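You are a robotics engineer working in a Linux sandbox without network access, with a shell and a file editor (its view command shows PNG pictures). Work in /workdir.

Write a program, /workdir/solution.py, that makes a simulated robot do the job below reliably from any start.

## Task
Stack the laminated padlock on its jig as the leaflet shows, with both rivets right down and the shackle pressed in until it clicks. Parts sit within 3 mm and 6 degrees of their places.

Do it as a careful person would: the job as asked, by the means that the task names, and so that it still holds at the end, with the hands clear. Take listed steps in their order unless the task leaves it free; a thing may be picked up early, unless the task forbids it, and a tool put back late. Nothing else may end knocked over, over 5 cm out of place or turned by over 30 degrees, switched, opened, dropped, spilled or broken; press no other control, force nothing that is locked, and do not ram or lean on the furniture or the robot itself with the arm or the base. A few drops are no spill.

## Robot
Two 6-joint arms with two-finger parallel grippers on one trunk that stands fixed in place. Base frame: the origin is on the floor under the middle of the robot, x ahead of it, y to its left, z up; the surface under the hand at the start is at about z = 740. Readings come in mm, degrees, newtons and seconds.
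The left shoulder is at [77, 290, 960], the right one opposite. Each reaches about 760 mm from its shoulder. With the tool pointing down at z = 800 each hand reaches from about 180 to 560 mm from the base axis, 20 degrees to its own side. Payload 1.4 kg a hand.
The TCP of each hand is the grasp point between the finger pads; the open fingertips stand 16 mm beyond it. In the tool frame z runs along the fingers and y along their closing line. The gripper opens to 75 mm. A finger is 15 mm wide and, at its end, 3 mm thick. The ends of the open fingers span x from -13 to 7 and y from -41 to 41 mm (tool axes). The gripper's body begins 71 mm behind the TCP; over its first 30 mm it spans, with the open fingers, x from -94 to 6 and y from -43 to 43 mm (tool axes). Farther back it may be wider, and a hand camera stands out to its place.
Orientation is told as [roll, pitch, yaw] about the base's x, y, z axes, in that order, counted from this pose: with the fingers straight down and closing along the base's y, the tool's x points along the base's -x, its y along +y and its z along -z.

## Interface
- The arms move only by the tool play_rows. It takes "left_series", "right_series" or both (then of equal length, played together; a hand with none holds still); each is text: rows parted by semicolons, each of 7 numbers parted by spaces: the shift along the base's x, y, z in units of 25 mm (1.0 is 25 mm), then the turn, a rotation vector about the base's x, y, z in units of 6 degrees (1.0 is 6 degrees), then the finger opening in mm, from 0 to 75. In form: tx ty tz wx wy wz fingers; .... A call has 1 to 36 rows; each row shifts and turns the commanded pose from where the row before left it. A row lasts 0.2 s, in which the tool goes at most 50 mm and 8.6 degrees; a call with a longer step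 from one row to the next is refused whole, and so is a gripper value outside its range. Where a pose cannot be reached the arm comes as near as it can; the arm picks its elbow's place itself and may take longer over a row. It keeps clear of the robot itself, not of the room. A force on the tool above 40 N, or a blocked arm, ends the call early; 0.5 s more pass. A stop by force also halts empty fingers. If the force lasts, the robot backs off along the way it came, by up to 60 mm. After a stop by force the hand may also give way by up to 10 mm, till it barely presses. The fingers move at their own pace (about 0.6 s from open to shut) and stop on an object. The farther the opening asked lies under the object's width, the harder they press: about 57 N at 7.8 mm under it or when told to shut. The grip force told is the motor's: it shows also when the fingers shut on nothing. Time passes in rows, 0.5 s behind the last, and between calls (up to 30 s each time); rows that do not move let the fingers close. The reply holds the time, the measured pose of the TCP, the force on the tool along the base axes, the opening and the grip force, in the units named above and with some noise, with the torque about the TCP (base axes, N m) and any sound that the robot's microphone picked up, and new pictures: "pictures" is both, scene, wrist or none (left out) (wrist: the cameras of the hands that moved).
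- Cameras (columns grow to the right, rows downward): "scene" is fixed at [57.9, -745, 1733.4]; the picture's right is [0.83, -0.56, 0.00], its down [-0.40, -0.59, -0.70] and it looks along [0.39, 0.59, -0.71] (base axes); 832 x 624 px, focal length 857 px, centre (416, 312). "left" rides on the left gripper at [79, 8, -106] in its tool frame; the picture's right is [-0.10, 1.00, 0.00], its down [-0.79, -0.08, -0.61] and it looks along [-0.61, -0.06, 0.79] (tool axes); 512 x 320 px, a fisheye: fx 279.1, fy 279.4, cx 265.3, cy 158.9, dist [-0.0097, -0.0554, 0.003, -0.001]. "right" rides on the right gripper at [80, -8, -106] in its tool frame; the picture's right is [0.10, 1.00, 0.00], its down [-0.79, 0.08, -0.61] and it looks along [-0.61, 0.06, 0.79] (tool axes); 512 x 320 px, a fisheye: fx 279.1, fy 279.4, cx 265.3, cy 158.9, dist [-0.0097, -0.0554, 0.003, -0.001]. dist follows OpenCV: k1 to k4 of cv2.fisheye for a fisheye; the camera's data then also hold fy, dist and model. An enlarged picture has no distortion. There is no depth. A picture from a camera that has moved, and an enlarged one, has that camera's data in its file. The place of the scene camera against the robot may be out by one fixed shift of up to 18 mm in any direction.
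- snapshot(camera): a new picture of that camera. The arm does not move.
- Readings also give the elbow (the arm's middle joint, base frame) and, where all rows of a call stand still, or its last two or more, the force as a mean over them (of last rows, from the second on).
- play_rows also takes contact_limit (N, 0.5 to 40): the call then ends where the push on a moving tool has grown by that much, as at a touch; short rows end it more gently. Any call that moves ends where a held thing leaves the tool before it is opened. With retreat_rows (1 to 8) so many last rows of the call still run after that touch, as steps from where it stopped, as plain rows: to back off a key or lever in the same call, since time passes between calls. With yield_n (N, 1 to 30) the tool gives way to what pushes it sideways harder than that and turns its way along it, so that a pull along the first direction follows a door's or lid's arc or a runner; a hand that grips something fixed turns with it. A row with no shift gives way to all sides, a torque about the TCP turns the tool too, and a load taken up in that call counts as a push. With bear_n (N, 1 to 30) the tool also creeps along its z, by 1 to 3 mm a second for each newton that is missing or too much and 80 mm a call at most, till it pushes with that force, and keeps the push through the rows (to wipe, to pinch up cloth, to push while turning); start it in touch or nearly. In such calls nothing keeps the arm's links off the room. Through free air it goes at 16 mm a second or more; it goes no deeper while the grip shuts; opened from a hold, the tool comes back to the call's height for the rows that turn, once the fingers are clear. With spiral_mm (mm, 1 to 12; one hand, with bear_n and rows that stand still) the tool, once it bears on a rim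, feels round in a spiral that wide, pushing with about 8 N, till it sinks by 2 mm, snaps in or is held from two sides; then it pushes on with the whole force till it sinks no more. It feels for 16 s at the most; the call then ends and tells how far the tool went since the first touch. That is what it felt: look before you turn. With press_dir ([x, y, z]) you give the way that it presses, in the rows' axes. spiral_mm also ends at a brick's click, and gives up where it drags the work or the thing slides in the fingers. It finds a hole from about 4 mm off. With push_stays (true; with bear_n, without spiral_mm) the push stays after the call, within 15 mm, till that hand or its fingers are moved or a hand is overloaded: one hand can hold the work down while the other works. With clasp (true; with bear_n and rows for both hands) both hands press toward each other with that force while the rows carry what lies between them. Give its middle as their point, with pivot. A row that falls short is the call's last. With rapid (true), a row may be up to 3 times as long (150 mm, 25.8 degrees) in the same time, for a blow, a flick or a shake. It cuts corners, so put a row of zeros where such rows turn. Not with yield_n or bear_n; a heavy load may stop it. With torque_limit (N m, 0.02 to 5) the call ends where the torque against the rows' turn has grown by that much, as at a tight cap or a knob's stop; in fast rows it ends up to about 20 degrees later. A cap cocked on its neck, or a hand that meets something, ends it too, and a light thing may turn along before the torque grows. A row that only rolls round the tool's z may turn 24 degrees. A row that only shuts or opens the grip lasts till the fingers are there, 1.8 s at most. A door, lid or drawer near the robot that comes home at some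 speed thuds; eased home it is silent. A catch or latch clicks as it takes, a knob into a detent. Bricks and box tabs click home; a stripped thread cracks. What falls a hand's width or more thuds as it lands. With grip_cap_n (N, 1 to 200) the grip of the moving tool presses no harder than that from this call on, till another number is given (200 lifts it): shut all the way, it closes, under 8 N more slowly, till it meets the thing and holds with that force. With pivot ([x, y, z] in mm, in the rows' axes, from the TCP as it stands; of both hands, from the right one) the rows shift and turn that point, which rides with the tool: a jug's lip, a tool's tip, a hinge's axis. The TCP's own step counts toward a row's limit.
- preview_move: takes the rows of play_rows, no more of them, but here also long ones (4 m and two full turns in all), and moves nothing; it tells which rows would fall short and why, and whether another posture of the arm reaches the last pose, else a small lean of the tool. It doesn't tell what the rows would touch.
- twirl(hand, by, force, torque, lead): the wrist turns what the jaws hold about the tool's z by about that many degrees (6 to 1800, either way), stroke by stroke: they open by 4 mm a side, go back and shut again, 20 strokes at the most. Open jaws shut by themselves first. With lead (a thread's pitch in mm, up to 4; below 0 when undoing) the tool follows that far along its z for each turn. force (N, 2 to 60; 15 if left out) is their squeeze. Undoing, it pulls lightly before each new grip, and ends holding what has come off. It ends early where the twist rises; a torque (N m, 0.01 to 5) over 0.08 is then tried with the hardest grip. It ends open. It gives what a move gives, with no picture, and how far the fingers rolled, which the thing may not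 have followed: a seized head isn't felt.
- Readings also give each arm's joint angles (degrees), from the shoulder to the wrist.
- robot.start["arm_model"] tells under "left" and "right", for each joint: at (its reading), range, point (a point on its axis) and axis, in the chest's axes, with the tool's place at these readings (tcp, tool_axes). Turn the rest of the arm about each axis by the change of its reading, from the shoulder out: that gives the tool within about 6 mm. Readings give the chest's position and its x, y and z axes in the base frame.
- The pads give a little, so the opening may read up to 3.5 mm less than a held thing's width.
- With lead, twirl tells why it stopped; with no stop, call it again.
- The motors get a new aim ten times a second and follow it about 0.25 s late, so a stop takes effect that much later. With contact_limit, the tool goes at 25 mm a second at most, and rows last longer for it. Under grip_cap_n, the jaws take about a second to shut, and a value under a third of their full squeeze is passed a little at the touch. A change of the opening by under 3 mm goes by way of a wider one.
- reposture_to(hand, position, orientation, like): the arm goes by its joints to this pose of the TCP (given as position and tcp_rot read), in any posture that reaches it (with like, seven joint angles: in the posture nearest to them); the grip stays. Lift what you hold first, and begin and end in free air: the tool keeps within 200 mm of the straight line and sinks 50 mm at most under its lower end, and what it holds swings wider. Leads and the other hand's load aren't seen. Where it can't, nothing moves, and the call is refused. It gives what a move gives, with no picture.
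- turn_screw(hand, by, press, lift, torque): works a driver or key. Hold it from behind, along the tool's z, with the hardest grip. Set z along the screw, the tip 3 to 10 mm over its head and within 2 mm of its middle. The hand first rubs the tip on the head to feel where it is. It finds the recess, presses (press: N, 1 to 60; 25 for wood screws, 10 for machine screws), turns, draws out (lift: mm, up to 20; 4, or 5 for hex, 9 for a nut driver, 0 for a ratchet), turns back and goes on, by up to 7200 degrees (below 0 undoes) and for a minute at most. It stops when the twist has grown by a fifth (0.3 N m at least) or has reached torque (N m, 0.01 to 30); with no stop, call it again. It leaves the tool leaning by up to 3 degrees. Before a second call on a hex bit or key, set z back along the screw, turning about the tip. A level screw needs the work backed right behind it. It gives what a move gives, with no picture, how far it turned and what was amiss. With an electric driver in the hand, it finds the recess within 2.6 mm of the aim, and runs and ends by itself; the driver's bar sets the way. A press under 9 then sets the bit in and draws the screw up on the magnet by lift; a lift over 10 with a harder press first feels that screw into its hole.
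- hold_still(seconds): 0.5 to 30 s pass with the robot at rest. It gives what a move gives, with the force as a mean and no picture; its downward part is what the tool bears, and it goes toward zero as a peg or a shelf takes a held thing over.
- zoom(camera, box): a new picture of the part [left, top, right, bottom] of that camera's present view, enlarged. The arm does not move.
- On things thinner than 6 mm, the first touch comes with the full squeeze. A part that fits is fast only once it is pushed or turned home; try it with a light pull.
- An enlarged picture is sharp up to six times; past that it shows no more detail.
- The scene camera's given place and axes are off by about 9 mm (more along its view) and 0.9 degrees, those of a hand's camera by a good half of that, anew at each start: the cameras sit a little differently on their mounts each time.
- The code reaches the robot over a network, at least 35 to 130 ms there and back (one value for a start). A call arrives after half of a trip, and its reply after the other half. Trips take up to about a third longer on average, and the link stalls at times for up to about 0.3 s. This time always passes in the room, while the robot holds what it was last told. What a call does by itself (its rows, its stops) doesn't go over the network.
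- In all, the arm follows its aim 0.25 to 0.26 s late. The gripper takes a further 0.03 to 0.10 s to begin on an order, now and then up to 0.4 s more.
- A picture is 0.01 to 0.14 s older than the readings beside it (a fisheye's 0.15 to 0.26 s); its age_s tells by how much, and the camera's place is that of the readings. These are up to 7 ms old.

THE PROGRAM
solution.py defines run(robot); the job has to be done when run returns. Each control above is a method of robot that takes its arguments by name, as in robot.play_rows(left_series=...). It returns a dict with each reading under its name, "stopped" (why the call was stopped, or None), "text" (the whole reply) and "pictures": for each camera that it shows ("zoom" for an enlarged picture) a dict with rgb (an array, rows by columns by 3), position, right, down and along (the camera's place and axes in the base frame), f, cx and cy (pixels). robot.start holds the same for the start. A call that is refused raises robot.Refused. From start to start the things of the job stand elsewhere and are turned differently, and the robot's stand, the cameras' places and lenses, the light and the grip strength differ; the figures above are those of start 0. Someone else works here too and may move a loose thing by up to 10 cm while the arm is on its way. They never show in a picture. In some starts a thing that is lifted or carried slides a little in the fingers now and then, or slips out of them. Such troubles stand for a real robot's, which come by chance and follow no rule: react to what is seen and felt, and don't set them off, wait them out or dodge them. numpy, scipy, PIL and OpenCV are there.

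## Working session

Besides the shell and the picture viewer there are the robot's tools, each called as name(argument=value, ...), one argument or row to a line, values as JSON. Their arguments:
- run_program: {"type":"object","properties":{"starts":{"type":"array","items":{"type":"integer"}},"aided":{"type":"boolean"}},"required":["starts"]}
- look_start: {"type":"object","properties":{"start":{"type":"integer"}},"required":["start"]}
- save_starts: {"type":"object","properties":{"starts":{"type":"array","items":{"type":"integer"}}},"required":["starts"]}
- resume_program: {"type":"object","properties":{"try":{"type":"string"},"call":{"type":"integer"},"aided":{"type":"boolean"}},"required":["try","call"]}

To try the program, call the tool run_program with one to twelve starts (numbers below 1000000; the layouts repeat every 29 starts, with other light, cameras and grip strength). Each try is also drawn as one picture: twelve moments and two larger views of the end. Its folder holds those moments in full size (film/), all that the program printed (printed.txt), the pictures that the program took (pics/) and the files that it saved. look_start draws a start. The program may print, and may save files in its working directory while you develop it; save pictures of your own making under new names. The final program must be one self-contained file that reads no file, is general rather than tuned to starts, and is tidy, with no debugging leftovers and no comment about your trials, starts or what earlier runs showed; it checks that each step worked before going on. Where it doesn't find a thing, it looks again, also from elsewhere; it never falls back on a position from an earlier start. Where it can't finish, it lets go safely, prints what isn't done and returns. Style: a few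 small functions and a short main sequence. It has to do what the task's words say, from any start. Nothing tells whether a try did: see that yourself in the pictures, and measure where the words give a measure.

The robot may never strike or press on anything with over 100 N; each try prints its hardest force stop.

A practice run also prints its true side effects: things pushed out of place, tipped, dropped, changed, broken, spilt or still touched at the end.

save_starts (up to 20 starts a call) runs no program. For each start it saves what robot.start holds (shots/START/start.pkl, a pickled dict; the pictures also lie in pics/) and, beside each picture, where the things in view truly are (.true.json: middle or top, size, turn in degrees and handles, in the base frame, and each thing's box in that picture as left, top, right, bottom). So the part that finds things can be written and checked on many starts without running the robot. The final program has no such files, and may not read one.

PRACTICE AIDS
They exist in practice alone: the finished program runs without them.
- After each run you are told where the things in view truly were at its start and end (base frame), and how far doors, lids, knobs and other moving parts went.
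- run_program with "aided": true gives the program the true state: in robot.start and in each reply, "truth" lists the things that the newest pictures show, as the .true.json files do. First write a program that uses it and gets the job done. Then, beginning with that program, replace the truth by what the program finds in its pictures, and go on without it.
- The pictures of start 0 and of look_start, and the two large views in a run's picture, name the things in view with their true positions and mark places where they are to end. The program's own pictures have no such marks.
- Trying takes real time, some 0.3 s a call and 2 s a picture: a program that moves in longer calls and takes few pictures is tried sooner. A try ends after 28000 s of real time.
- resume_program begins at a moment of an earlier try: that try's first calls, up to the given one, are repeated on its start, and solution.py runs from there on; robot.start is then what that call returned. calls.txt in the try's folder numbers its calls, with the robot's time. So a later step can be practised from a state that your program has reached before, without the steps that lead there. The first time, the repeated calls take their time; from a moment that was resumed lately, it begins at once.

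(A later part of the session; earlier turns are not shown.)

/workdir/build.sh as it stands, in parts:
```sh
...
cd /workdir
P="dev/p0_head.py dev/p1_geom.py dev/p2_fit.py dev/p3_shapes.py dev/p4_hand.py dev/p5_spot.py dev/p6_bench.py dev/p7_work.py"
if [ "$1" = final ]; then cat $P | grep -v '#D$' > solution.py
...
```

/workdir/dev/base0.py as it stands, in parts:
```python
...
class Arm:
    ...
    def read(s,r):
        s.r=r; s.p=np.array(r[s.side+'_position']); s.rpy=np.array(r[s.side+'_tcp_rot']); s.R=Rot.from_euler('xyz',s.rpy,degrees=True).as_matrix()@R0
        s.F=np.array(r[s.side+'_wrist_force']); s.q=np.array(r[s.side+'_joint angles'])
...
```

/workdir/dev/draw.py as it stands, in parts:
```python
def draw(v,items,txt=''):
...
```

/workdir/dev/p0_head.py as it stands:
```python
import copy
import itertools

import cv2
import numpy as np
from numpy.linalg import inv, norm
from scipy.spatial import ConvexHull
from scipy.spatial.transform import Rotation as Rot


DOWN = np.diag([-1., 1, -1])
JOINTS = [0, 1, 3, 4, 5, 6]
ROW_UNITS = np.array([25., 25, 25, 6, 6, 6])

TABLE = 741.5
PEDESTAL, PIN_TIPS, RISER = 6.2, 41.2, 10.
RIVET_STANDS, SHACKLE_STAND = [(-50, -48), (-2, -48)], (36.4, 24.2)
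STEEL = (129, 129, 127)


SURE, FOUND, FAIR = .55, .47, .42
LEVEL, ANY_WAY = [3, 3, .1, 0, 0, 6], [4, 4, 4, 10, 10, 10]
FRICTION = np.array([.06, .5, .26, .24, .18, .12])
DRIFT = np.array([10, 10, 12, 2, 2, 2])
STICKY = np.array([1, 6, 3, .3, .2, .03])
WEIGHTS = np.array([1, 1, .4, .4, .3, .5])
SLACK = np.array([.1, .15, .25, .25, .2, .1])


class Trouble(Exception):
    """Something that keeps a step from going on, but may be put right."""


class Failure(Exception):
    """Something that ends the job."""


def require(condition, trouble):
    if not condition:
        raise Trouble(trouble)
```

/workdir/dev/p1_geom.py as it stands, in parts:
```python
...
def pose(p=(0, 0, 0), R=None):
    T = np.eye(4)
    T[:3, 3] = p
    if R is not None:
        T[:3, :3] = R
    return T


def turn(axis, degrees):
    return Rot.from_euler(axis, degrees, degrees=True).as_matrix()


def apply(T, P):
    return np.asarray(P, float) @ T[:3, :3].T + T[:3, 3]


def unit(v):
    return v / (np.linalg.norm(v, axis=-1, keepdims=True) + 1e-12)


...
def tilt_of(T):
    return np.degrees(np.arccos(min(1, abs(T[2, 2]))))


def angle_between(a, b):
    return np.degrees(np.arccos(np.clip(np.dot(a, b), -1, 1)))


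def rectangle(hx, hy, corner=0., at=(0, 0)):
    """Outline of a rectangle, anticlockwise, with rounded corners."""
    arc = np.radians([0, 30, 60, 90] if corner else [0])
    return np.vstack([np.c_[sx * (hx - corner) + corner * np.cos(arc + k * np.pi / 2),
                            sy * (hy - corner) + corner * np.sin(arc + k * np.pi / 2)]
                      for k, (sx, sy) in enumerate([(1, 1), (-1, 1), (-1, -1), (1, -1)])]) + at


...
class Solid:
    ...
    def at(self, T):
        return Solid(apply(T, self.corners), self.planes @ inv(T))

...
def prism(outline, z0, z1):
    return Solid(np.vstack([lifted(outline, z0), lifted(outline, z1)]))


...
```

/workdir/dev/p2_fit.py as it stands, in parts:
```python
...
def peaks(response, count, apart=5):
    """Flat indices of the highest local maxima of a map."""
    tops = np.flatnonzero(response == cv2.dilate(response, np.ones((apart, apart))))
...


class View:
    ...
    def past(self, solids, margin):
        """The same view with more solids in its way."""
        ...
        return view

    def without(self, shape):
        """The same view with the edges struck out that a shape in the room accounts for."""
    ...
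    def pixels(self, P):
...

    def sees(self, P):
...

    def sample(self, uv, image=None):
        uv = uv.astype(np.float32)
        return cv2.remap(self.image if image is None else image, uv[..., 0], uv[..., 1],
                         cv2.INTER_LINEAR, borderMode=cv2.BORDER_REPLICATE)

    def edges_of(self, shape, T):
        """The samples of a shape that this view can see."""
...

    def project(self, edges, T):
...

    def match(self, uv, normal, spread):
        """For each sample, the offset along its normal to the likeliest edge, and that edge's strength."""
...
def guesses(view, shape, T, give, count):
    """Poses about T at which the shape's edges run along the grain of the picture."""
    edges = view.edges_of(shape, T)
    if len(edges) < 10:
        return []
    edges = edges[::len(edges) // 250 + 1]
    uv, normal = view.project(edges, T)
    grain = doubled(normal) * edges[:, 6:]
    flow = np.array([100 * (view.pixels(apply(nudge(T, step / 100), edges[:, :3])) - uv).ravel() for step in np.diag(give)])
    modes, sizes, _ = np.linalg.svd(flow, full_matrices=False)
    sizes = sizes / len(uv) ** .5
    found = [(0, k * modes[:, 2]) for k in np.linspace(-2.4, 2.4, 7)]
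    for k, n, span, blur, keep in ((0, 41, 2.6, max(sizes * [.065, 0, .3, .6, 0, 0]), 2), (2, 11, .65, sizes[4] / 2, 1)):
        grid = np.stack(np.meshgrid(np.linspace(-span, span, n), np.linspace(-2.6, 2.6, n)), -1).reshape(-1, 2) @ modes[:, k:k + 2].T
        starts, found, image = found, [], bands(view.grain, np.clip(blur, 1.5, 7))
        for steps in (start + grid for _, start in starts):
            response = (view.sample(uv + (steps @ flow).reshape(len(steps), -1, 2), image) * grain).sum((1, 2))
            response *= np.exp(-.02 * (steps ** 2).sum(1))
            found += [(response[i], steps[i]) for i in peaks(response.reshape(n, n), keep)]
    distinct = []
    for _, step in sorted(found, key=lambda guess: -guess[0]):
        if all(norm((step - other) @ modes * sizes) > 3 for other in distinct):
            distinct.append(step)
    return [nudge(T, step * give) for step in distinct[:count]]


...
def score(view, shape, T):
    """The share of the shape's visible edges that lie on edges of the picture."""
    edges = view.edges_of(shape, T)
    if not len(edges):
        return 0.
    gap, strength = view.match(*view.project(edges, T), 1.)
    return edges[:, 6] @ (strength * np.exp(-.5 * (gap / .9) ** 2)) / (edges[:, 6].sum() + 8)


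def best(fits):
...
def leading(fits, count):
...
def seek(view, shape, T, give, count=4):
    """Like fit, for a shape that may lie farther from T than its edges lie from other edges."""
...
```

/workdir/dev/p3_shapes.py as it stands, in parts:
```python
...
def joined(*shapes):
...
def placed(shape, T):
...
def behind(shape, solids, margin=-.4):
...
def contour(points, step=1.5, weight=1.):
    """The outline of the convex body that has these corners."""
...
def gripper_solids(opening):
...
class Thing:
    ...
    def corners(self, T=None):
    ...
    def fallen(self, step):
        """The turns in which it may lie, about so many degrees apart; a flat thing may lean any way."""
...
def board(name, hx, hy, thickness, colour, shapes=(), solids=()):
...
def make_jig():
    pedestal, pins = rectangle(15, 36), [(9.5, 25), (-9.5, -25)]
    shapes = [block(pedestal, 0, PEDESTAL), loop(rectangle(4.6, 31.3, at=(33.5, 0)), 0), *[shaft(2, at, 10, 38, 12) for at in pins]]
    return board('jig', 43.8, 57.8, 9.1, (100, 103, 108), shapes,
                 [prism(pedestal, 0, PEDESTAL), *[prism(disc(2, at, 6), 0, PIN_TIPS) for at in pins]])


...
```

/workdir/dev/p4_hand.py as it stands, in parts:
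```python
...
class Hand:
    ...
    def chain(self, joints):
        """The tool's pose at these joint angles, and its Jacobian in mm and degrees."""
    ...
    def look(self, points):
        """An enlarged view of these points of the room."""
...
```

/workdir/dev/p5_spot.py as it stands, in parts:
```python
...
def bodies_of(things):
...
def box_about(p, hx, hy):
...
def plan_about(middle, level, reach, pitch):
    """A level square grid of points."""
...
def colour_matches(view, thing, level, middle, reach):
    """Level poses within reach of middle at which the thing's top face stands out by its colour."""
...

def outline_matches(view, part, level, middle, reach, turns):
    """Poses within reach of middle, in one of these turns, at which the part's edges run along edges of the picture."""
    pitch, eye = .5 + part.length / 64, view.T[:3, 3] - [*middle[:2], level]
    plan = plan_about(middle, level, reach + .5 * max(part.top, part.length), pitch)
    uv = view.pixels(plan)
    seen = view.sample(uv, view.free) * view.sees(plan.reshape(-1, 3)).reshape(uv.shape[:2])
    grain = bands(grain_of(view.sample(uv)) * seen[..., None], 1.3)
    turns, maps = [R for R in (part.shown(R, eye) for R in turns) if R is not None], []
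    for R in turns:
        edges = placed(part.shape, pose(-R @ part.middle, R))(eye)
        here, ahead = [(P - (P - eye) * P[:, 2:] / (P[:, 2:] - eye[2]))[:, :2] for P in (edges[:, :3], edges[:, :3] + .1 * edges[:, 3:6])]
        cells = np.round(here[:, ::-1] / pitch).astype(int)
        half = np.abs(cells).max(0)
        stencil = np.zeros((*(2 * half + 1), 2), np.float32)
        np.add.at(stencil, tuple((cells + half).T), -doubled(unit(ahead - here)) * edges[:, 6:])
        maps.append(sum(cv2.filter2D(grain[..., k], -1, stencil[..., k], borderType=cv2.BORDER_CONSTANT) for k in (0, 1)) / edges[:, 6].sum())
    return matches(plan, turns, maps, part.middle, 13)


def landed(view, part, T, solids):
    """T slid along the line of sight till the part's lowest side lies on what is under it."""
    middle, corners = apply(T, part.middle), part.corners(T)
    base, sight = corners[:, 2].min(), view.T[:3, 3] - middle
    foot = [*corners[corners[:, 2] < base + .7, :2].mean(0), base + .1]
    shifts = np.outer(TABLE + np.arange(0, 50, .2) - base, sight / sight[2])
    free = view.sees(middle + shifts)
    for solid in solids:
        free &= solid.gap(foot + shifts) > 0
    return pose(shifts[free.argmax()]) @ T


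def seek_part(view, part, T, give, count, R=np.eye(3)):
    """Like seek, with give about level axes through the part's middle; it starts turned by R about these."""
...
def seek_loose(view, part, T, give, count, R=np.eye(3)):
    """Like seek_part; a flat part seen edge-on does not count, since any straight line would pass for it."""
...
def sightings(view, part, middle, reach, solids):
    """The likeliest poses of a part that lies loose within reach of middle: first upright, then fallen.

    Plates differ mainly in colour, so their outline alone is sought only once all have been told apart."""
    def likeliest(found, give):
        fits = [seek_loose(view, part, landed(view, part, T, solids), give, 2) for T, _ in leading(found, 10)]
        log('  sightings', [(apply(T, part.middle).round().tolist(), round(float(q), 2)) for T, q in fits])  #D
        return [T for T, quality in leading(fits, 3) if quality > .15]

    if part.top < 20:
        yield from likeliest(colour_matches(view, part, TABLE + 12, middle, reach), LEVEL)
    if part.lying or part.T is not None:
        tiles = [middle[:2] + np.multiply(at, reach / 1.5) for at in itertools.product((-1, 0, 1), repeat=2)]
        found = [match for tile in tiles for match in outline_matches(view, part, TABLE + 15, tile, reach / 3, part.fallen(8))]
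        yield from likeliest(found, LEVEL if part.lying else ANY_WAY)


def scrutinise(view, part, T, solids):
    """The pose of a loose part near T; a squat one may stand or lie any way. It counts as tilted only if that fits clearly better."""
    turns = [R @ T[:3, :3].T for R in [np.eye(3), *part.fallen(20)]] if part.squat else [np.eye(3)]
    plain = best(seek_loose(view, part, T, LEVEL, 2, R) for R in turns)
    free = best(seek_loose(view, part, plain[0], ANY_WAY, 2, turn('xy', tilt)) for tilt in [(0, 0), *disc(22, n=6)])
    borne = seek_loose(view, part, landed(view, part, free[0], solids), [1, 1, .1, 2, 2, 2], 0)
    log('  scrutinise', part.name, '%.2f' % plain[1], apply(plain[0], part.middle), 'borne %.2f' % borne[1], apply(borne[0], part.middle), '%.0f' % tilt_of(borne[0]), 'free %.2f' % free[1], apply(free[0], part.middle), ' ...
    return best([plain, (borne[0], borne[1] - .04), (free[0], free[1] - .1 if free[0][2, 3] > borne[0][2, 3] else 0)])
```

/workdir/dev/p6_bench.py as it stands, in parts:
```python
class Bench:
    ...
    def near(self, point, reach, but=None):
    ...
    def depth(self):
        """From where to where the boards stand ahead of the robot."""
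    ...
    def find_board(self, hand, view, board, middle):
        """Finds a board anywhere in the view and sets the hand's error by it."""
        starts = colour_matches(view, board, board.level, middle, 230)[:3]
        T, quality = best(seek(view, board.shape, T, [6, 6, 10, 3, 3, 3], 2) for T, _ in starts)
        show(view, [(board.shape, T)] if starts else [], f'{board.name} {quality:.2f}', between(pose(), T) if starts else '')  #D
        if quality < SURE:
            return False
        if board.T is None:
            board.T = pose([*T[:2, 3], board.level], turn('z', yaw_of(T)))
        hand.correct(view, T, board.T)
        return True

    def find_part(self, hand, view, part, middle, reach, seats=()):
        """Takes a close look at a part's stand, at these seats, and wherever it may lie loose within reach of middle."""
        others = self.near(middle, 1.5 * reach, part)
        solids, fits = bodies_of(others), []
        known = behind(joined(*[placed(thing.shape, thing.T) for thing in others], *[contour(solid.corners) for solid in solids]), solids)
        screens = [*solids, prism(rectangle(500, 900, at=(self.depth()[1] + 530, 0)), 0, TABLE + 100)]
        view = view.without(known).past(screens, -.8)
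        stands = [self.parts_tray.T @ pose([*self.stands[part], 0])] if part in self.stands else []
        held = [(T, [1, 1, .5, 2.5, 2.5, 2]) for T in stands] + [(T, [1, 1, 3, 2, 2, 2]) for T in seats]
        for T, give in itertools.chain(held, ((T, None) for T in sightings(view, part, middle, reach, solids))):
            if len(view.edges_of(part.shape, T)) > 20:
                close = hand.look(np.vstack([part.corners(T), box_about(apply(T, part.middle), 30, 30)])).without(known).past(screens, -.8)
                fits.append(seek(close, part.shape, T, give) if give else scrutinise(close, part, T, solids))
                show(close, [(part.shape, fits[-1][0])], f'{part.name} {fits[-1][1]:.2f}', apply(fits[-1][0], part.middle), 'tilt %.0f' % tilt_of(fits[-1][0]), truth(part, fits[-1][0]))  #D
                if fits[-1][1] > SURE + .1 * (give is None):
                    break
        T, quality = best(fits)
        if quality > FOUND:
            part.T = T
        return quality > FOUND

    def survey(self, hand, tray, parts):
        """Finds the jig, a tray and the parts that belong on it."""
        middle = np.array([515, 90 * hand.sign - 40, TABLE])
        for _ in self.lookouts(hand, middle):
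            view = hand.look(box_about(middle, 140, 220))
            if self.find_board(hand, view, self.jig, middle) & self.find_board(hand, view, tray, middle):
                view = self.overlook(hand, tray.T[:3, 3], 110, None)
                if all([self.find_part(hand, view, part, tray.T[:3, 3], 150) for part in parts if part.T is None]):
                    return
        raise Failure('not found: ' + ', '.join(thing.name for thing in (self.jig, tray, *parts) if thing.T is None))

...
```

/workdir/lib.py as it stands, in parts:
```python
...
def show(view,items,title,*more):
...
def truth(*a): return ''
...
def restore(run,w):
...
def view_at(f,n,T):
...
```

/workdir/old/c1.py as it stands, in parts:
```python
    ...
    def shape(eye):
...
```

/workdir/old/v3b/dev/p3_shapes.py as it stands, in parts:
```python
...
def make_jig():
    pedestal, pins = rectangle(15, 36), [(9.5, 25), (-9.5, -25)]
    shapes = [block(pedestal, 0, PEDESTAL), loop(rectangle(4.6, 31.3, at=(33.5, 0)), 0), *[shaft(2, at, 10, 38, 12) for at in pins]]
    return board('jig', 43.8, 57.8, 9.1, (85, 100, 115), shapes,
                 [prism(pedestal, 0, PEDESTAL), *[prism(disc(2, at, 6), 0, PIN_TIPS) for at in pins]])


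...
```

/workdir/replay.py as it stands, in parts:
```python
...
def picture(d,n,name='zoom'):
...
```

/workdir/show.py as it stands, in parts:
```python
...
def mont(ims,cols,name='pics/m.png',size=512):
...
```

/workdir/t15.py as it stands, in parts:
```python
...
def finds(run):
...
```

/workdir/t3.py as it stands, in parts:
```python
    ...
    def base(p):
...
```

```bash
cd /workdir && python - <<'E'
def sub(f,a,b):
    s=open(f).read(); assert a in s,(f,a); open(f,'w').write(s.replace(a,b))
sub('dev/p3_shapes.py','(100, 103, 108)','(85, 100, 115)')
sub('dev/p2_fit.py','''    def sample(self''','''    def shows(self, P):
        """Whether nearly all of these points are in sight, and finely enough to tell a shape by."""
        return self.sees(P).mean() > .8 and self.f > 2.3 * norm(P.mean(0) - self.T[:3, 3])

    def sample(self''')
f='dev/p6_bench.py'
sub(f,'''        starts = colour_matches(view, board, board.level, middle, 230)[:3]
''','''        turns = turn('z', np.arange(-88, 91, 4)[:, None])
        starts = colour_matches(view, board, board.level, middle, 230)[:2] + outline_matches(view, board, board.level, middle, 200, turns)[:2]
''')
sub(f,"self.find_board(hand, view, self.jig, middle) & self","self.find_board(hand, view, self.jig, middle) and self")
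s=open(f).read(); a=s.index("        screens = [*solids"); b=s.index("        T, quality = best(fits)\n        if quality > FOUND")
s=s[:a]+'''        screen = [prism(rectangle(500, 900, at=(self.depth()[1] + 530, 0)), 0, TABLE + 100)]
        view = view.without(known).past(solids + screen, -.8)
        stands = [self.parts_tray.T @ pose([*self.stands[part], 0])] if part in self.stands else []
        held = [(T, [1, 1, .5, 2.5, 2.5, 2], .22) for T in stands] + [(T, [1, 1, 3, 2, 2, 2], .1) for T in seats]
        for T, give, odds in itertools.chain(held, ((T, None, 0) for T in sightings(view, part, middle, reach, solids))):
            close = hand.look(np.vstack([part.corners(T), box_about(apply(T, part.middle), 30, 30)])).past(screen, 0)
            if close.shows(part.corners(T)) and len(view.edges_of(part.shape, T)) > 20:
                close = close.without(known).past(solids, -.8)
                T, quality = seek(close, part.shape, T, give) if give else scrutinise(close, part, T, solids)
                fits.append((T, quality + odds * (quality > FAIR)))
                show(close, [(part.shape, T)], f'{part.name} {quality:.2f}', apply(T, part.middle), 'tilt %.0f' % tilt_of(T), truth(part, T))  #D
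                if fits[-1][1] > CERTAIN:
                    break
'''+s[b:]
open(f,'w').write(s)
sub('dev/p0_head.py','SURE, FOUND, FAIR = .55, .47, .42','CERTAIN, SURE, FOUND, FAIR = .63, .55, .47, .42')
sub('dev/p5_spot.py','''    return best([plain, (borne[0], borne[1] - .04), (free[0], free[1] - .1 if free[0][2, 3] > borne[0][2, 3] else 0)])''',
'''    sunk = borne[0][2, 3] - free[0][2, 3]
    return best([plain, (borne[0], borne[1] - .04), (borne[0] if sunk > 0 else free[0], (free[1] - .1) * (sunk < 4))])''')
E
sed -n '/def find_part/,/def survey/p' dev/p6_bench.py; cat t14.py
```

```text
    def find_part(self, hand, view, part, middle, reach, seats=()):
        """Takes a close look at a part's stand, at these seats, and wherever it may lie loose within reach of middle."""
        others = self.near(middle, 1.5 * reach, part)
        solids, fits = bodies_of(others), []
        known = behind(joined(*[placed(thing.shape, thing.T) for thing in others], *[contour(solid.corners) for solid in solids]), solids)
        screen = [prism(rectangle(500, 900, at=(self.depth()[1] + 530, 0)), 0, TABLE + 100)]
        view = view.without(known).past(solids + screen, -.8)
        stands = [self.parts_tray.T @ pose([*self.stands[part], 0])] if part in self.stands else []
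        held = [(T, [1, 1, .5, 2.5, 2.5, 2], .22) for T in stands] + [(T, [1, 1, 3, 2, 2, 2], .1) for T in seats]
        for T, give, odds in itertools.chain(held, ((T, None, 0) for T in sightings(view, part, middle, reach, solids))):
            close = hand.look(np.vstack([part.corners(T), box_about(apply(T, part.middle), 30, 30)])).past(screen, 0)
            if close.shows(part.corners(T)) and len(view.edges_of(part.shape, T)) > 20:
                close = close.without(known).past(solids, -.8)
                T, quality = seek(close, part.shape, T, give) if give else scrutinise(close, part, T, solids)
                fits.append((T, quality + odds * (quality > FAIR)))
                show(close, [(part.shape, T)], f'{part.name} {quality:.2f}', apply(T, part.middle), 'tilt %.0f' % tilt_of(T), truth(part, T))  #D
                if fits[-1][1] > CERTAIN:
                    break
        T, quality = best(fits)
        if quality > FOUND:
            part.T = T
        return quality > FOUND

    def survey(self, hand, tray, parts):
# old search pictures: lying rivet / cylinder
from lib import *
LOG[0]=True; ims=[]
for run in ('019_start13','020_start23'):
    W=[w for w in watches(run) if w['name']=='search']
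    b,h,p,f=restore(run,W[0]); mid=np.r_[p.T[:2,3],TABLE]
    for k in range(2):
        h.play([h.aim]) if 0 else h.note(f.play_rows()); t=time.time()
        v=b.overlook(h,mid,130,p); real=h.look; h.look=lambda pts:v; SHOWN.clear()
        print(b.find_part(h,v,p,mid,150),'%.1fs'%(time.time()-t)); h.look=real
        ims.append(draw(v,[it for s in SHOWN for it in s[1]]))
mont(ims,2,size=700)
others=b.near(mid,200,p); solids=bodies_of(others)
known = behind(joined(*[placed(thing.shape, thing.T) for thing in others], *[contour(solid.corners) for solid in solids]), solids)
w=v.without(known); ims[-1]=(w.rgb*(.4+.6*w.free[...,None])).astype(np.uint8); mont([ims[0],ims[-1]],2,size=700)
```

```bash
cd /workdir && python - <<'E'
def sub(f,a,b):
    s=open(f).read(); assert a in s,(f,a); open(f,'w').write(s.replace(a,b))
f='dev/p6_bench.py'
sub(f,"[1, 1, .5, 2.5, 2.5, 2], .22)","[1, 1, .5, 2.5, 2.5, 2], FAIR)"); sub(f,"[1, 1, 3, 2, 2, 2], .1)","[1, 1, 3, 2, 2, 2], SURE)")
sub(f,"for T, give, odds in itertools.chain(held, ((T, None, 0) for","for T, give, enough in itertools.chain(held, ((T, None, CERTAIN) for")
sub(f,"fits.append((T, quality + odds * (quality > FAIR)))","fits.append((T, 1 if quality > enough else quality))")
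sub(f,"if fits[-1][1] > CERTAIN:","if quality > enough:")
E
sed -i 's/h.look=lambda pts:v;/h.look=lambda pts:v; View.shows=lambda s,P:True;/' t15.py; OMP_NUM_THREADS=1 python t15.py 2>&1 | cut -c1-200
```

```text
022_start1 76 core plate True 26s ['0.43', '0.57', '0.62', '0.24', '0.25'] [557. -11. 757.] tilt 23
023_start6 47 core plate False 23s ['0.31', '0.46', '0.31', '0.29'] [497.  15. 830.] tilt 1
023_start6 49 core plate False 21s ['0.28', '0.24', '0.21', '0.21'] [497.  15. 830.] tilt 1
023_start8 205 shackle plate False 24s ['0.18', '0.17', '0.25', '0.22', '0.19'] [514.   8. 827.] tilt 1
023_start8 207 shackle plate False 24s ['0.19', '0.23', '0.31', '0.29', '0.22'] [514.   8. 827.] tilt 1
023_start10 122 core plate True 23s ['0.49', '0.24', '0.24', '0.21'] [557.  52. 755.] tilt 40
023_start10 124 core plate False 22s ['0.25', '0.34', '0.31', '0.29'] [576.  65. 822.] tilt 1
```

View /workdir/pics/m.png

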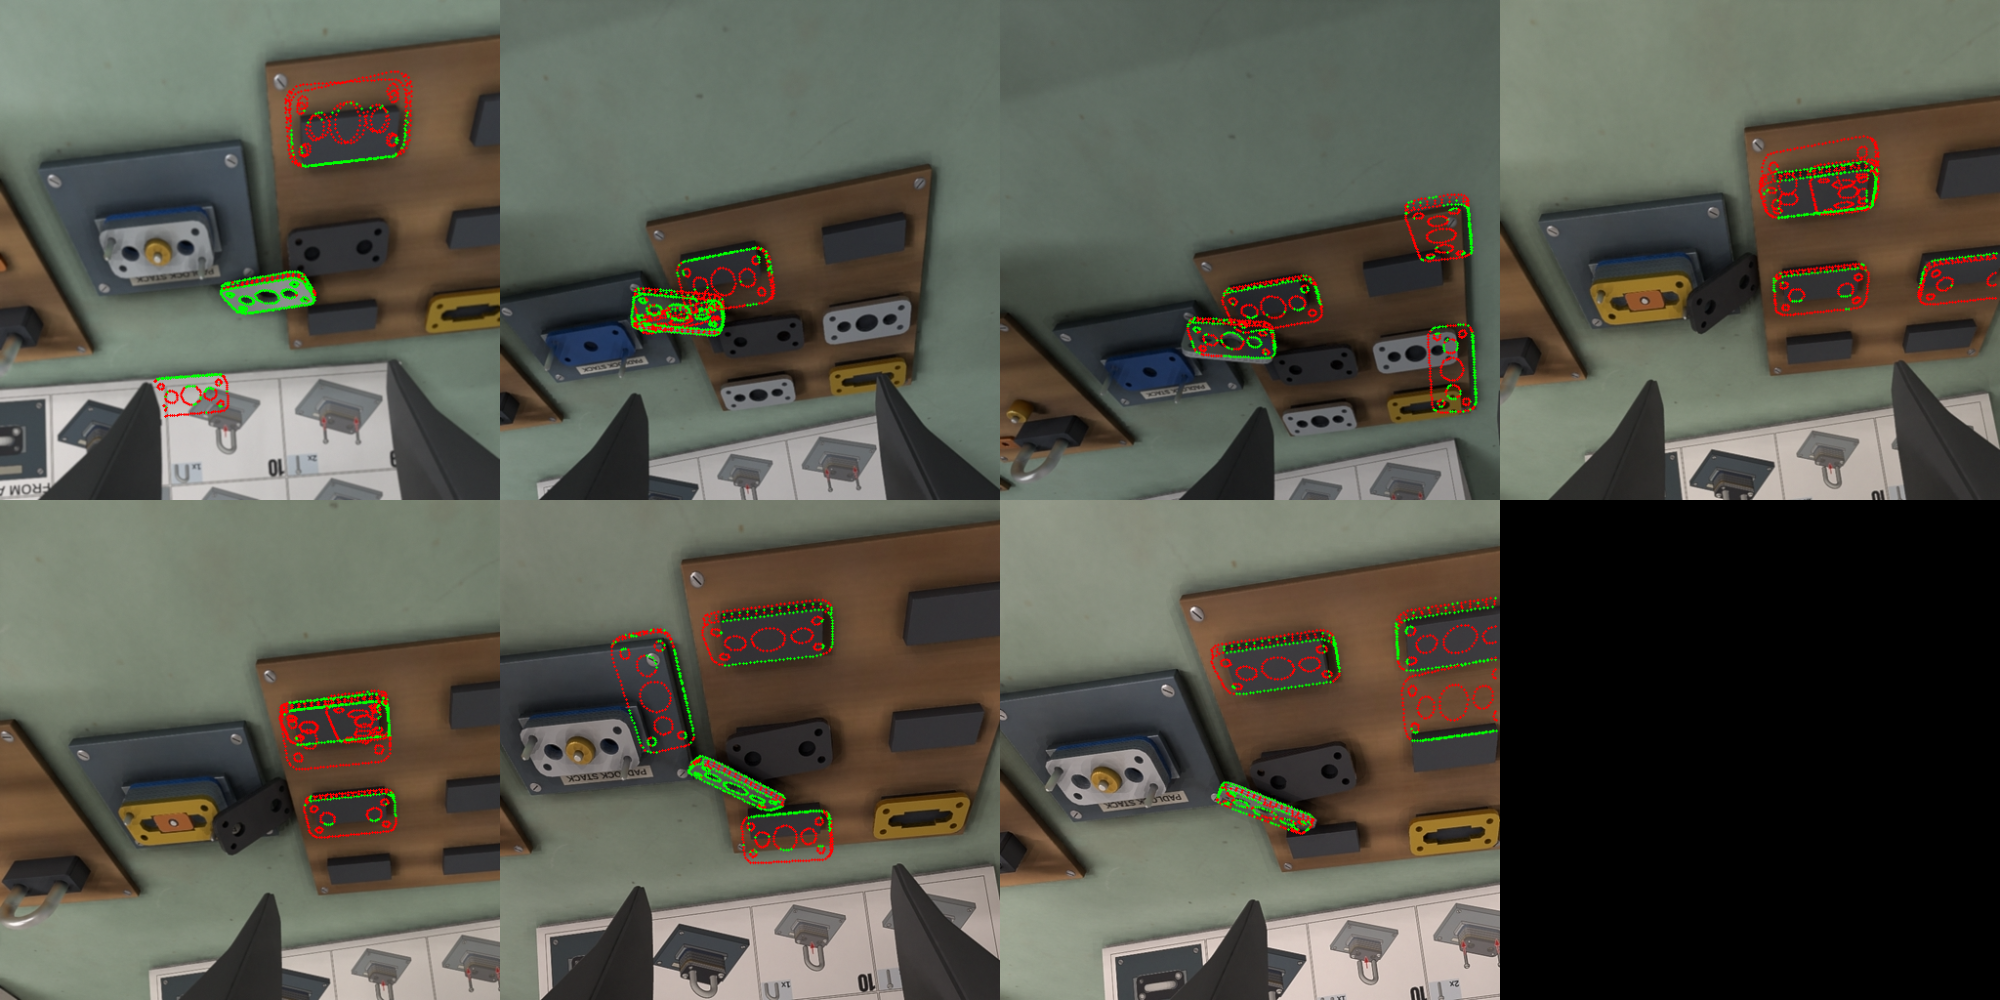

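```bash
cd /workdir && cat > t19.py <<'E'
from t15 import *
ims=[]
for run,pic,px in (('023_start8',205,(225,290)),('023_start6',49,(230,338))):
    w=[w for w in finds(run) if w['pic']==pic][0]
    b,h,p,f=restore(run,w); v=view_at(f,w['wide'],w['viewT']).past([s.at(h.T) for s in gripper_solids(75)],1.)
    middle=w['middle']; others=b.near(middle,225,p); solids=bodies_of(others)
    known = behind(joined(*[placed(thing.shape, thing.T) for thing in others], *[contour(solid.corners) for solid in solids]), solids)
    u=v.without(known).past(solids,-.8)
    ray=v.T[:3,:3]@np.r_[(np.array(px)*512/500-v.centre)/v.f,1]; c=v.T[:3,3]+ray*(766-v.T[2,3])/ray[2]; print('centre',c)
    fits=[seek_part(v,p,pose(c,R)@pose(-p.middle),ANY_WAY,2) for R in [turn('yxz',a) for a in ([(0,-45,z) for z in (-20,0,20)]+[(y,x,0) for y in (-20,20) for x in (-45,45)]+[(y,0,z) for y in (-90,-70,70) for z in (-15,0,15)])]]
    T,q=best(fits); print('true fit %.2f masked %.2f'%(q,score(u,p.shape,T)),apply(T,p.middle),Rot.from_matrix(T[:3,:3]).as_euler('yxz',degrees=True),'lowest',p.corners(T)[:,2].min(),'face',T[:3,2]@unit(v.T[:3,3]-T[:3,3]))
    tiles = [middle[:2] + np.multiply(at, 100) for at in itertools.product((-1, 0, 1), repeat=2)]
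    found=leading([m for t in tiles for m in outline_matches(u,p,TABLE+15,t,50,p.fallen(8))],14)
    for X,r in found:
        L=landed(u,p,X,solids); Y,qq=seek_loose(u,p,L,ANY_WAY,2)
        print('  %.3f'%r,'px off %.0f'%norm(v.pixels(apply(X,p.middle))-v.pixels(apply(T,p.middle))),'ang %.0f'%angle_between(X[:3,2],T[:3,2]),apply(L,p.middle).round(),'%.2f'%qq)
    ims.append(draw(u,[(p.shape,T)])); ims.append((u.rgb*(.4+.6*u.free[...,None])).astype(np.uint8))
mont(ims,2,size=800)
E
OMP_NUM_THREADS=1 python t19.py
```

```text
centre [514.18   8.75 766.  ]
true fit 0.64 masked 0.44 [516.84   8.2  764.65] [  0.19 -46.98  -2.19] lowest 739.5319908917847 face 0.6022406444102174
  0.192 px off 143 ang 62 [457.  74. 764.] 0.25
  0.187 px off 171 ang 31 [431.  61. 759.] 0.17
  0.181 px off 87 ang 63 [464. -10. 762.] 0.14
  0.178 px off 87 ang 47 [469. -11. 753.] 0.14
  0.173 px off 162 ang 66 [453.  85. 771.] 0.19
  0.167 px off 90 ang 63 [462. -10. 762.] 0.14
  0.165 px off 87 ang 47 [468. -11. 753.] 0.14
  0.164 px off 147 ang 68 [447.  72. 777.] 0.17
  0.163 px off 132 ang 69 [464.  72. 764.] 0.21
  0.162 px off 163 ang 51 [455.  86. 767.] 0.19
  0.159 px off 98 ang 52 [527.  74. 764.] 0.20
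  0.159 px off 134 ang 99 [447.  66. 786.] 0.26
  0.159 px off 281 ang 69 [446. 148. 786.] 0.00
  0.158 px off 192 ang 47 [435.  80. 750.] 0.07
centre [489.44  18.27 766.  ]
true fit 0.71 masked 0.44 [493.19  16.71 766.43] [-92.07  -2.4  -15.41] lowest 748.8154843827585 face 0.6391084703879628
  0.184 px off 223 ang 98 [426. 158. 759.] 0.19
  0.167 px off 224 ang 100 [425. 158. 759.] 0.19
  0.162 px off 255 ang 108 [440. 186. 771.] 0.15
  0.159 px off 62 ang 92 [467.  58. 760.] 0.20
  0.157 px off 241 ang 100 [441. 176. 757.] 0.20
  0.156 px off 251 ang 61 [526. 198. 770.] 0.00
  0.151 px off 96 ang 94 [465. -37. 770.] 0.14
  0.149 px off 250 ang 129 [417. 173. 771.] 0.21
  0.149 px off 247 ang 63 [479. 191. 758.] 0.00
  0.148 px off 233 ang 57 [525. 182. 777.] 0.23
  0.148 px off 118 ang 89 [474. -62. 762.] 0.14
  0.147 px off 230 ang 100 [514. 182. 772.] 0.23
  0.147 px off 230 ang 100 [476. 179. 757.] 0.28
  0.146 px off 68 ang 92 [477. -26. 753.] 0.14
```

View /workdir/pics/m.png

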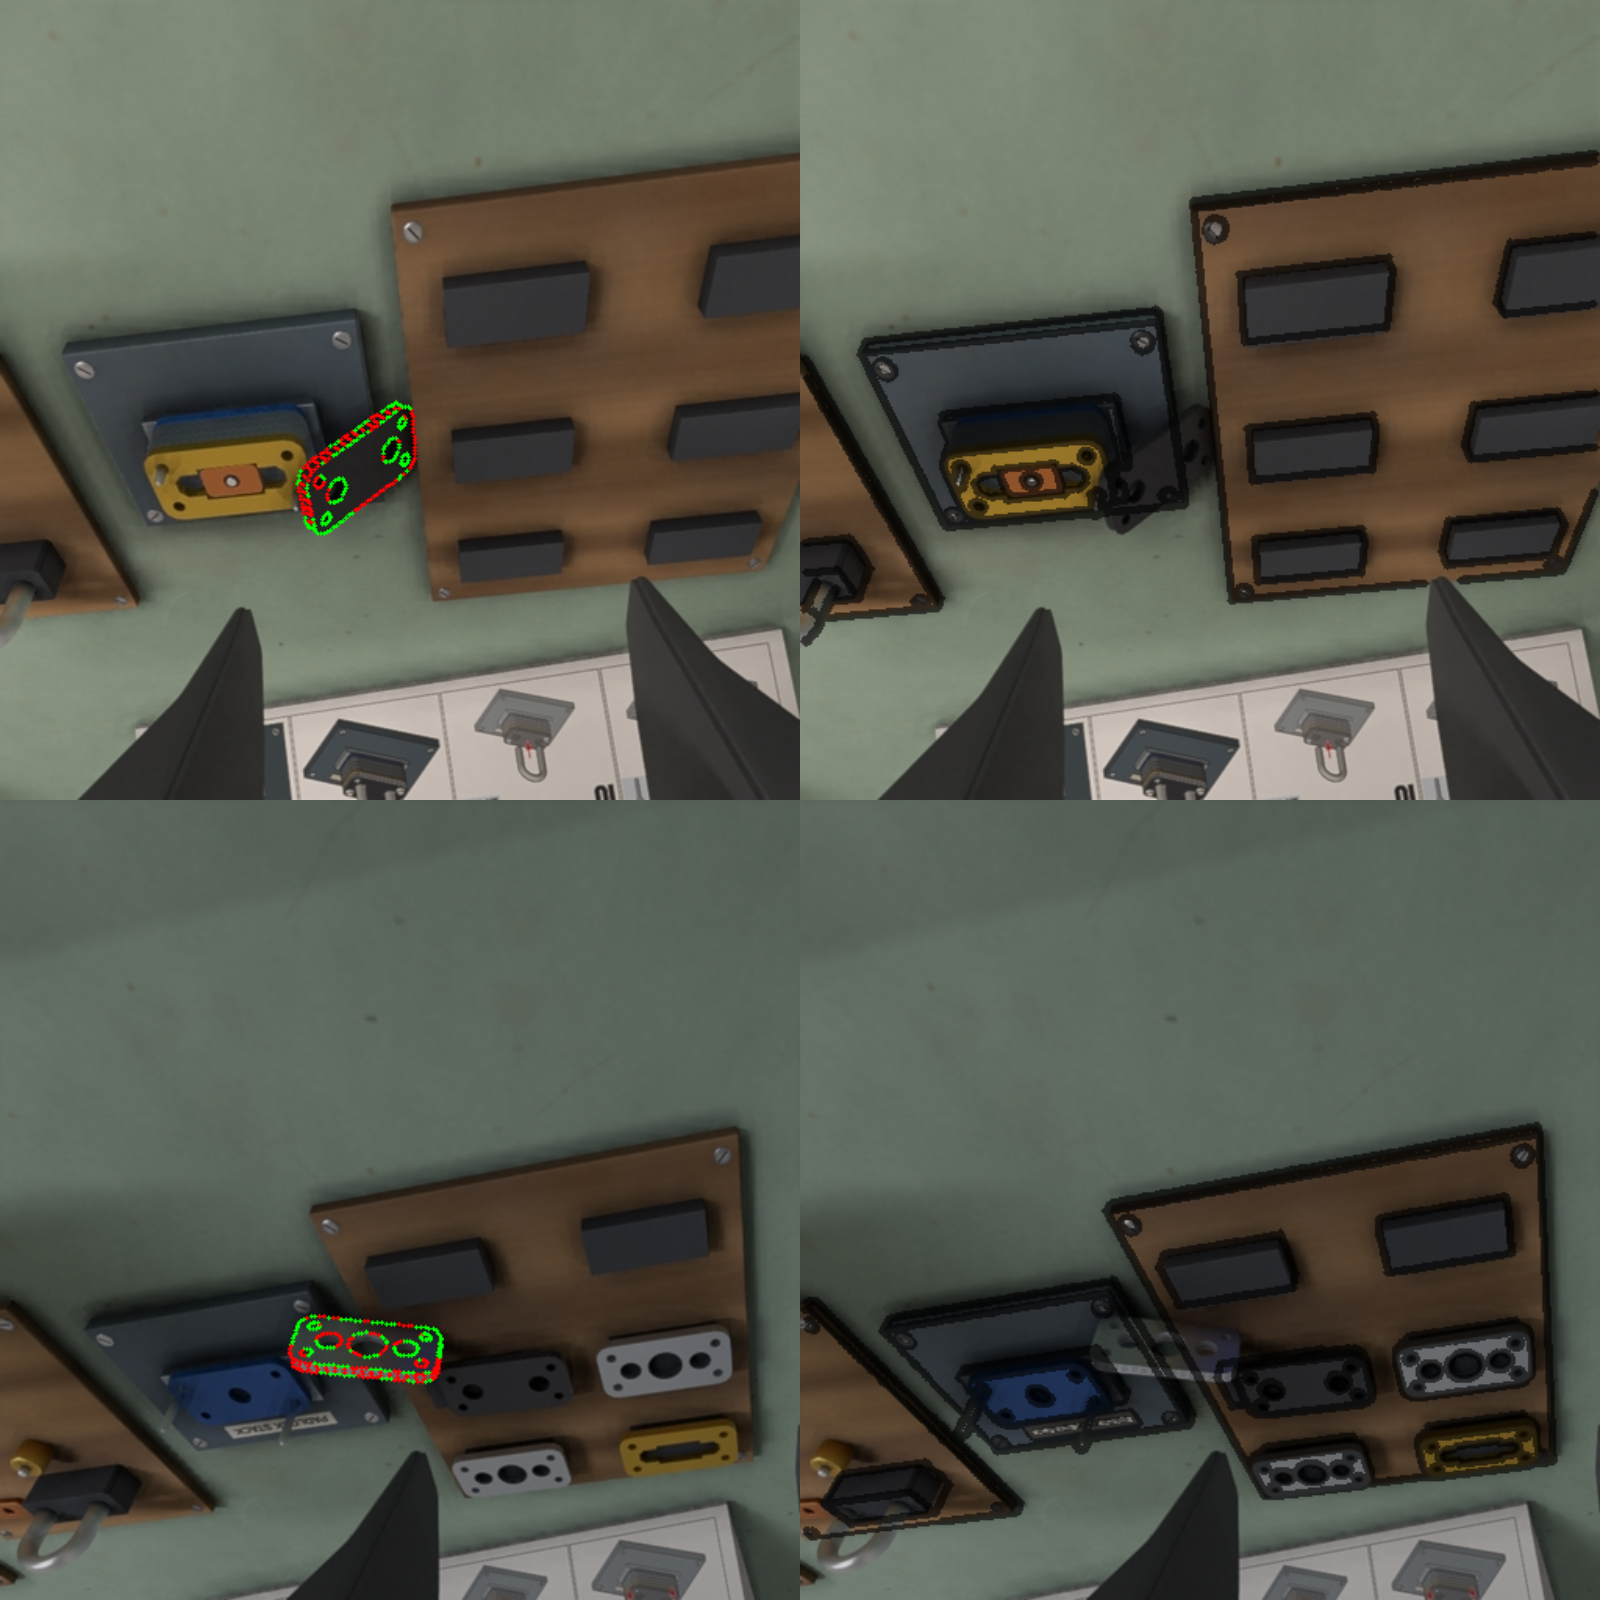

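```bash
cd /workdir && cat > t20.py <<'E'
from t15 import *
CASES=[]
for run,pic,c,eul in (('023_start8',205,(516.8,8.2,764.6),(0,-47,-2)),('023_start8',207,(516.8,8.2,764.6),(0,-47,-2)),('023_start6',49,(493.2,16.7,766.4),(-92,-2,-15)),('023_start6',47,(493.2,16.7,766.4),(-92,-2,-15)),('023_start10',122,(557,52,755),None),('023_start10',124,(557,52,755),None),('022_start1',76,(557,-11,757),None)):
    w=[w for w in finds(run) if w['pic']==pic][0]
    b,h,p,f=restore(run,w); v=view_at(f,w['wide'],w['viewT']).past([s.at(h.T) for s in gripper_solids(75)],1.)
    middle=w['middle']; others=b.near(middle,225,p); solids=bodies_of(others)
    known = behind(joined(*[placed(thing.shape, thing.T) for thing in others], *[contour(solid.corners) for solid in solids]), solids)
    screen = [prism(rectangle(500, 900, at=(b.depth()[1] + 530, 0)), 0, TABLE + 100)]
    CASES.append((run,pic,v.without(known).past(solids+screen,-.8),p,middle,np.array(c,float),solids))
def energy(u,middle,reach=150,pitch=1.5,erode=3,blur=7):
    plan=plan_about(middle,TABLE+15,reach,pitch); uv=u.pixels(plan)
    seen=u.sample(uv,cv2.erode(u.free,np.ones((erode,erode))))*u.sees(plan.reshape(-1,3)).reshape(uv.shape[:2])
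    g=u.sample(uv,u.grain)*seen[...,None]
    E=cv2.GaussianBlur(norm(g,axis=2),(0,0),blur)-norm(cv2.GaussianBlur(g,(0,0),blur),axis=2)
    return plan,E
if __name__=='__main__':
  ims=[]
  for run,pic,u,p,middle,c,solids in CASES:
    out=[]
    for erode in (1,3,5):
        plan,E=energy(u,middle,erode=erode); ks=peaks(E,6,25); P=plan.reshape(-1,3)[ks]
        d=norm(u.pixels(P)-u.pixels(c),axis=1)*norm(c-u.T[:3,3])/u.f
        out.append('rank %d off %.0f ratio %.2f'%(d.argmin(),d.min(),E.flat[ks[d.argmin()]]/np.delete(E.flat[ks],d.argmin()).max()))
        if erode==3: ims.append(np.dstack([np.uint8(np.clip(E/E.max(),0,1)*255)]*3).transpose(1,0,2).copy())
    print(run,pic,' | '.join(out))
  mont(ims,4,size=300)
E
OMP_NUM_THREADS=1 python t20.py
```

```text
023_start8 205 rank 0 off 27 ratio 1.36 | rank 0 off 31 ratio 1.29 | rank 1 off 30 ratio 0.74
023_start8 207 rank 0 off 25 ratio 1.09 | rank 0 off 25 ratio 1.02 | rank 1 off 24 ratio 0.91
023_start6 49 rank 1 off 29 ratio 0.96 | rank 3 off 29 ratio 0.67 | rank 2 off 29 ratio 0.64
023_start6 47 rank 3 off 21 ratio 0.70 | rank 1 off 24 ratio 0.76 | rank 1 off 26 ratio 0.75
023_start10 122 rank 0 off 33 ratio 1.10 | rank 2 off 32 ratio 0.84 | rank 2 off 32 ratio 0.81
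023_start10 124 rank 1 off 32 ratio 0.93 | rank 1 off 31 ratio 0.93 | rank 1 off 33 ratio 0.94
022_start1 76 rank 1 off 13 ratio 0.71 | rank 1 off 13 ratio 0.76 | rank 1 off 13 ratio 0.84
```

```bash
cd /workdir && cat > t21.py <<'E'
from t20 import *
for run,pic,u,p,middle,c,solids in CASES:
    out=[]
    for step in (8,5):
        t=time.time(); found=leading(outline_matches(u,p,TABLE+20,c+[15,-10,0],30,p.fallen(step)),6)
        r=[]
        for X,resp in found:
            Y,q=seek_loose(u,p,landed(u,p,X,solids),ANY_WAY,2)
            r.append('%.2f/%.0f/%.2f'%(resp,norm(u.pixels(apply(Y,p.middle))-u.pixels(c))*norm(c-u.T[:3,3])/u.f,q))
        out.append(' '.join(r)+' %.0fs'%(time.time()-t))
    print(run,pic,' | '.join(out))
E
OMP_NUM_THREADS=1 python t21.py
```

```text
023_start8 205 0.16/0/0.45 0.12/51/0.14 0.10/35/0.23 0.10/45/0.14 0.10/36/0.14 0.09/21/0.17 3s | 0.16/4/0.29 0.13/51/0.12 0.12/20/0.31 0.11/16/0.00 0.10/37/0.10 0.10/36/0.00 6s
023_start8 207 0.14/0/0.37 0.13/20/0.31 0.12/53/0.14 0.11/25/0.00 0.10/32/0.14 0.10/38/0.23 2s | 0.14/22/0.33 0.13/0/0.37 0.12/53/0.11 0.10/41/0.00 0.10/37/0.00 0.10/42/0.13 6s
023_start6 49 0.15/3/0.34 0.14/53/0.17 0.11/35/0.00 0.10/64/0.15 0.10/27/0.00 0.10/37/0.00 2s | 0.19/0/0.44 0.14/54/0.14 0.14/69/0.14 0.12/16/0.00 0.12/48/0.15 0.11/25/0.00 7s
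023_start6 47 0.16/2/0.31 0.15/55/0.16 0.12/46/0.14 0.11/59/0.15 0.11/17/0.00 0.11/33/0.18 2s | 0.21/1/0.49 0.15/54/0.16 0.13/28/0.00 0.12/57/0.17 0.11/15/0.00 0.11/51/0.25 6s
023_start10 122 0.13/12/0.00 0.13/17/0.00 0.12/51/0.23 0.10/23/0.26 0.10/30/0.26 0.09/51/0.13 2s | 0.14/26/0.00 0.14/0/0.56 0.12/48/0.15 0.12/39/0.00 0.11/21/0.26 0.09/52/0.23 7s
023_start10 124 0.12/52/0.23 0.12/25/0.00 0.12/35/0.30 0.09/22/0.00 0.09/23/0.00 0.08/51/0.24 2s | 0.13/56/0.23 0.12/24/0.00 0.12/36/0.00 0.11/28/0.00 0.11/51/0.24 0.08/65/0.20 6s
022_start1 76 0.20/0/0.62 0.14/33/0.20 0.11/46/0.26 0.11/48/0.00 0.11/29/0.22 0.11/53/0.22 2s | 0.24/0/0.62 0.18/15/0.00 0.13/34/0.00 0.12/51/0.28 0.12/31/0.00 0.11/46/0.27 7s
```

```bash
cd /workdir && python - <<'E'
def sub(f,a,b):
    s=open(f).read(); assert a in s,(f,a); open(f,'w').write(s.replace(a,b))
f='dev/p5_spot.py'
sub(f,"for T, _ in leading(found, 10)]","for T, _ in found]")
sub(f,"        found = [match for tile in tiles for match in outline_matches(view, part, TABLE + 15, tile, reach / 3, part.fallen(8))]\n",
"        found = [match for tile in tiles for match in outline_matches(view, part, TABLE + 18, tile, reach / 3, part.fallen(6))[:3]]\n")
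sub('dev/p2_fit.py','''    gap, strength = view.match(*view.project(edges, T), 1.)
    return edges[:, 6] @ (strength * np.exp(-.5 * (gap / .9) ** 2)) / (edges[:, 6].sum() + 8)''','''    uv, normal = view.project(edges, T)
    gap, strength = view.match(uv, normal, 1.)
    return edges[:, 6] @ (strength * np.exp(-.5 * (gap / .9) ** 2)) / (edges[:, 6] @ (1 + view.sample(uv[None], view.free)[0]) / 2 + 8)''')
sub('dev/p2_fit.py','''on edges of the picture."""
    edges = view.edges_of(shape, T)
    if not''','''on edges of the picture; those struck out count half."""
    edges = view.edges_of(shape, T)
    if not''')
E
OMP_NUM_THREADS=1 python t15.py 2>&1 | cut -c1-200
```

```text
022_start1 76 core plate True 3s ['0.43', '0.64'] [559. -11. 755.] tilt 22
023_start6 47 core plate True 49s ['0.36', '0.57', '0.55', '0.37'] [492.  17. 767.] tilt 88
023_start6 49 core plate True 47s ['0.33', '0.53', '0.51', '0.35'] [493.  17. 767.] tilt 87
023_start8 205 shackle plate False 52s ['0.19', '0.19', '0.35', '0.34', '0.33'] [514.   8. 827.] tilt 1
023_start8 207 shackle plate False 55s ['0.22', '0.27', '0.17', '0.35', '0.34', '0.34'] [514.   8. 827.] tilt 1
023_start10 122 core plate True 46s ['0.58', '0.65'] [553.  53. 760.] tilt 40
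023_start10 124 core plate True 48s ['0.32', '0.53', '0.48', '0.33'] [658. 185. 777.] tilt 47
```

```bash
cd /workdir && cat > t21.py <<'E'
from t20 import *
for run,pic,u,p,middle,c,solids in CASES[:2]:
    print(middle-c)
    for step in (6,5):
        r=[]
        for X,resp in outline_matches(u,p,TABLE+18,middle,50,p.fallen(step)):
            Y,q=seek_loose(u,p,landed(u,p,X,solids),ANY_WAY,2)
            r.append('%.2f/%.0f/%.0f/%.2f'%(resp,norm(u.pixels(apply(X,p.middle))-u.pixels(c))*norm(c-u.T[:3,3])/u.f,norm(u.pixels(apply(Y,p.middle))-u.pixels(c))*norm(c-u.T[:3,3])/u.f,q))
        print(run,pic,step,' '.join(r))
E
OMP_NUM_THREADS=1 python t21.py
```

```text
[  1.55  33.05 -23.1 ]
023_start8 205 6 0.18/112/111/0.21 0.18/100/97/0.28 0.17/61/61/0.15 0.16/68/65/0.22 0.16/83/83/0.00 0.16/1/0/0.55
023_start8 205 5 0.18/99/97/0.28 0.17/63/61/0.15 0.16/113/111/0.21 0.16/1/0/0.55 0.16/70/68/0.27 0.15/54/49/0.20
[  1.55  33.05 -23.1 ]
023_start8 207 6 0.20/109/108/0.34 0.19/92/91/0.28 0.17/72/73/0.24 0.17/87/87/0.21 0.17/63/64/0.15 0.15/81/79/0.28
023_start8 207 5 0.18/95/94/0.32 0.18/108/107/0.24 0.18/75/73/0.29 0.17/65/66/0.14 0.16/87/87/0.21 0.16/78/76/0.30
```

```bash
cd /workdir && cat > t21.py <<'E'
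from t20 import *
src=open('dev/p5_spot.py').read(); a=src.index('def outline_matches'); base=src[a:src.index('def landed')]
for name,old,new in (('erode','* seen[..., None]','* cv2.erode(np.float32(seen), np.ones((3, 3)))[..., None]'),('square','* seen[..., None]','* cv2.blur(np.float32(seen), (3, 3))[..., None] ** 2')):
  exec(base.replace(old,new))
  for run,pic,u,p,middle,c,solids in CASES:
    r=[]; tile=min([middle[:2] + np.multiply(at, 100) for at in itertools.product((-1, 0, 1), repeat=2)],key=lambda t:norm(t-c[:2]))
    for X,resp in outline_matches(u,p,TABLE+18,tile,50,p.fallen(6)):
        r.append('%.2f/%.0f'%(resp,norm(u.pixels(apply(X,p.middle))-u.pixels(c))*norm(c-u.T[:3,3])/u.f))
    print(name,run,pic,' '.join(r))
E
OMP_NUM_THREADS=1 python t21.py
```

```text
erode 023_start8 205 0.14/69 0.14/96 0.14/83 0.13/62 0.13/113 0.13/70
erode 023_start8 207 0.16/91 0.16/72 0.15/108 0.14/94 0.13/64 0.13/78
erode 023_start6 49 0.15/78 0.14/95 0.13/0 0.12/112 0.11/92 0.11/65
erode 023_start6 47 0.15/0 0.15/74 0.12/107 0.12/65 0.11/86 0.11/38
erode 023_start10 122 0.14/49 0.12/31 0.11/16 0.11/1 0.10/61 0.10/104
erode 023_start10 124 0.14/54 0.13/39 0.12/58 0.11/18 0.10/43 0.10/99
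erode 022_start1 76 0.20/0 0.15/15 0.13/84 0.13/61 0.12/35 0.12/57
square 023_start8 205 0.16/113 0.16/96 0.15/70 0.15/63 0.14/83 0.14/1
square 023_start8 207 0.18/108 0.17/91 0.16/72 0.15/87 0.15/65 0.14/81
square 023_start6 49 0.16/0 0.15/76 0.15/93 0.12/110 0.11/91 0.11/74
square 023_start6 47 0.19/1 0.15/75 0.14/55 0.12/84 0.12/73 0.12/106
square 023_start10 122 0.14/49 0.14/1 0.13/25 0.10/62 0.10/104 0.10/54
square 023_start10 124 0.14/55 0.12/58 0.12/38 0.11/18 0.10/41 0.10/51
square 022_start1 76 0.23/2 0.17/13 0.14/84 0.13/55 0.13/62 0.13/55
```

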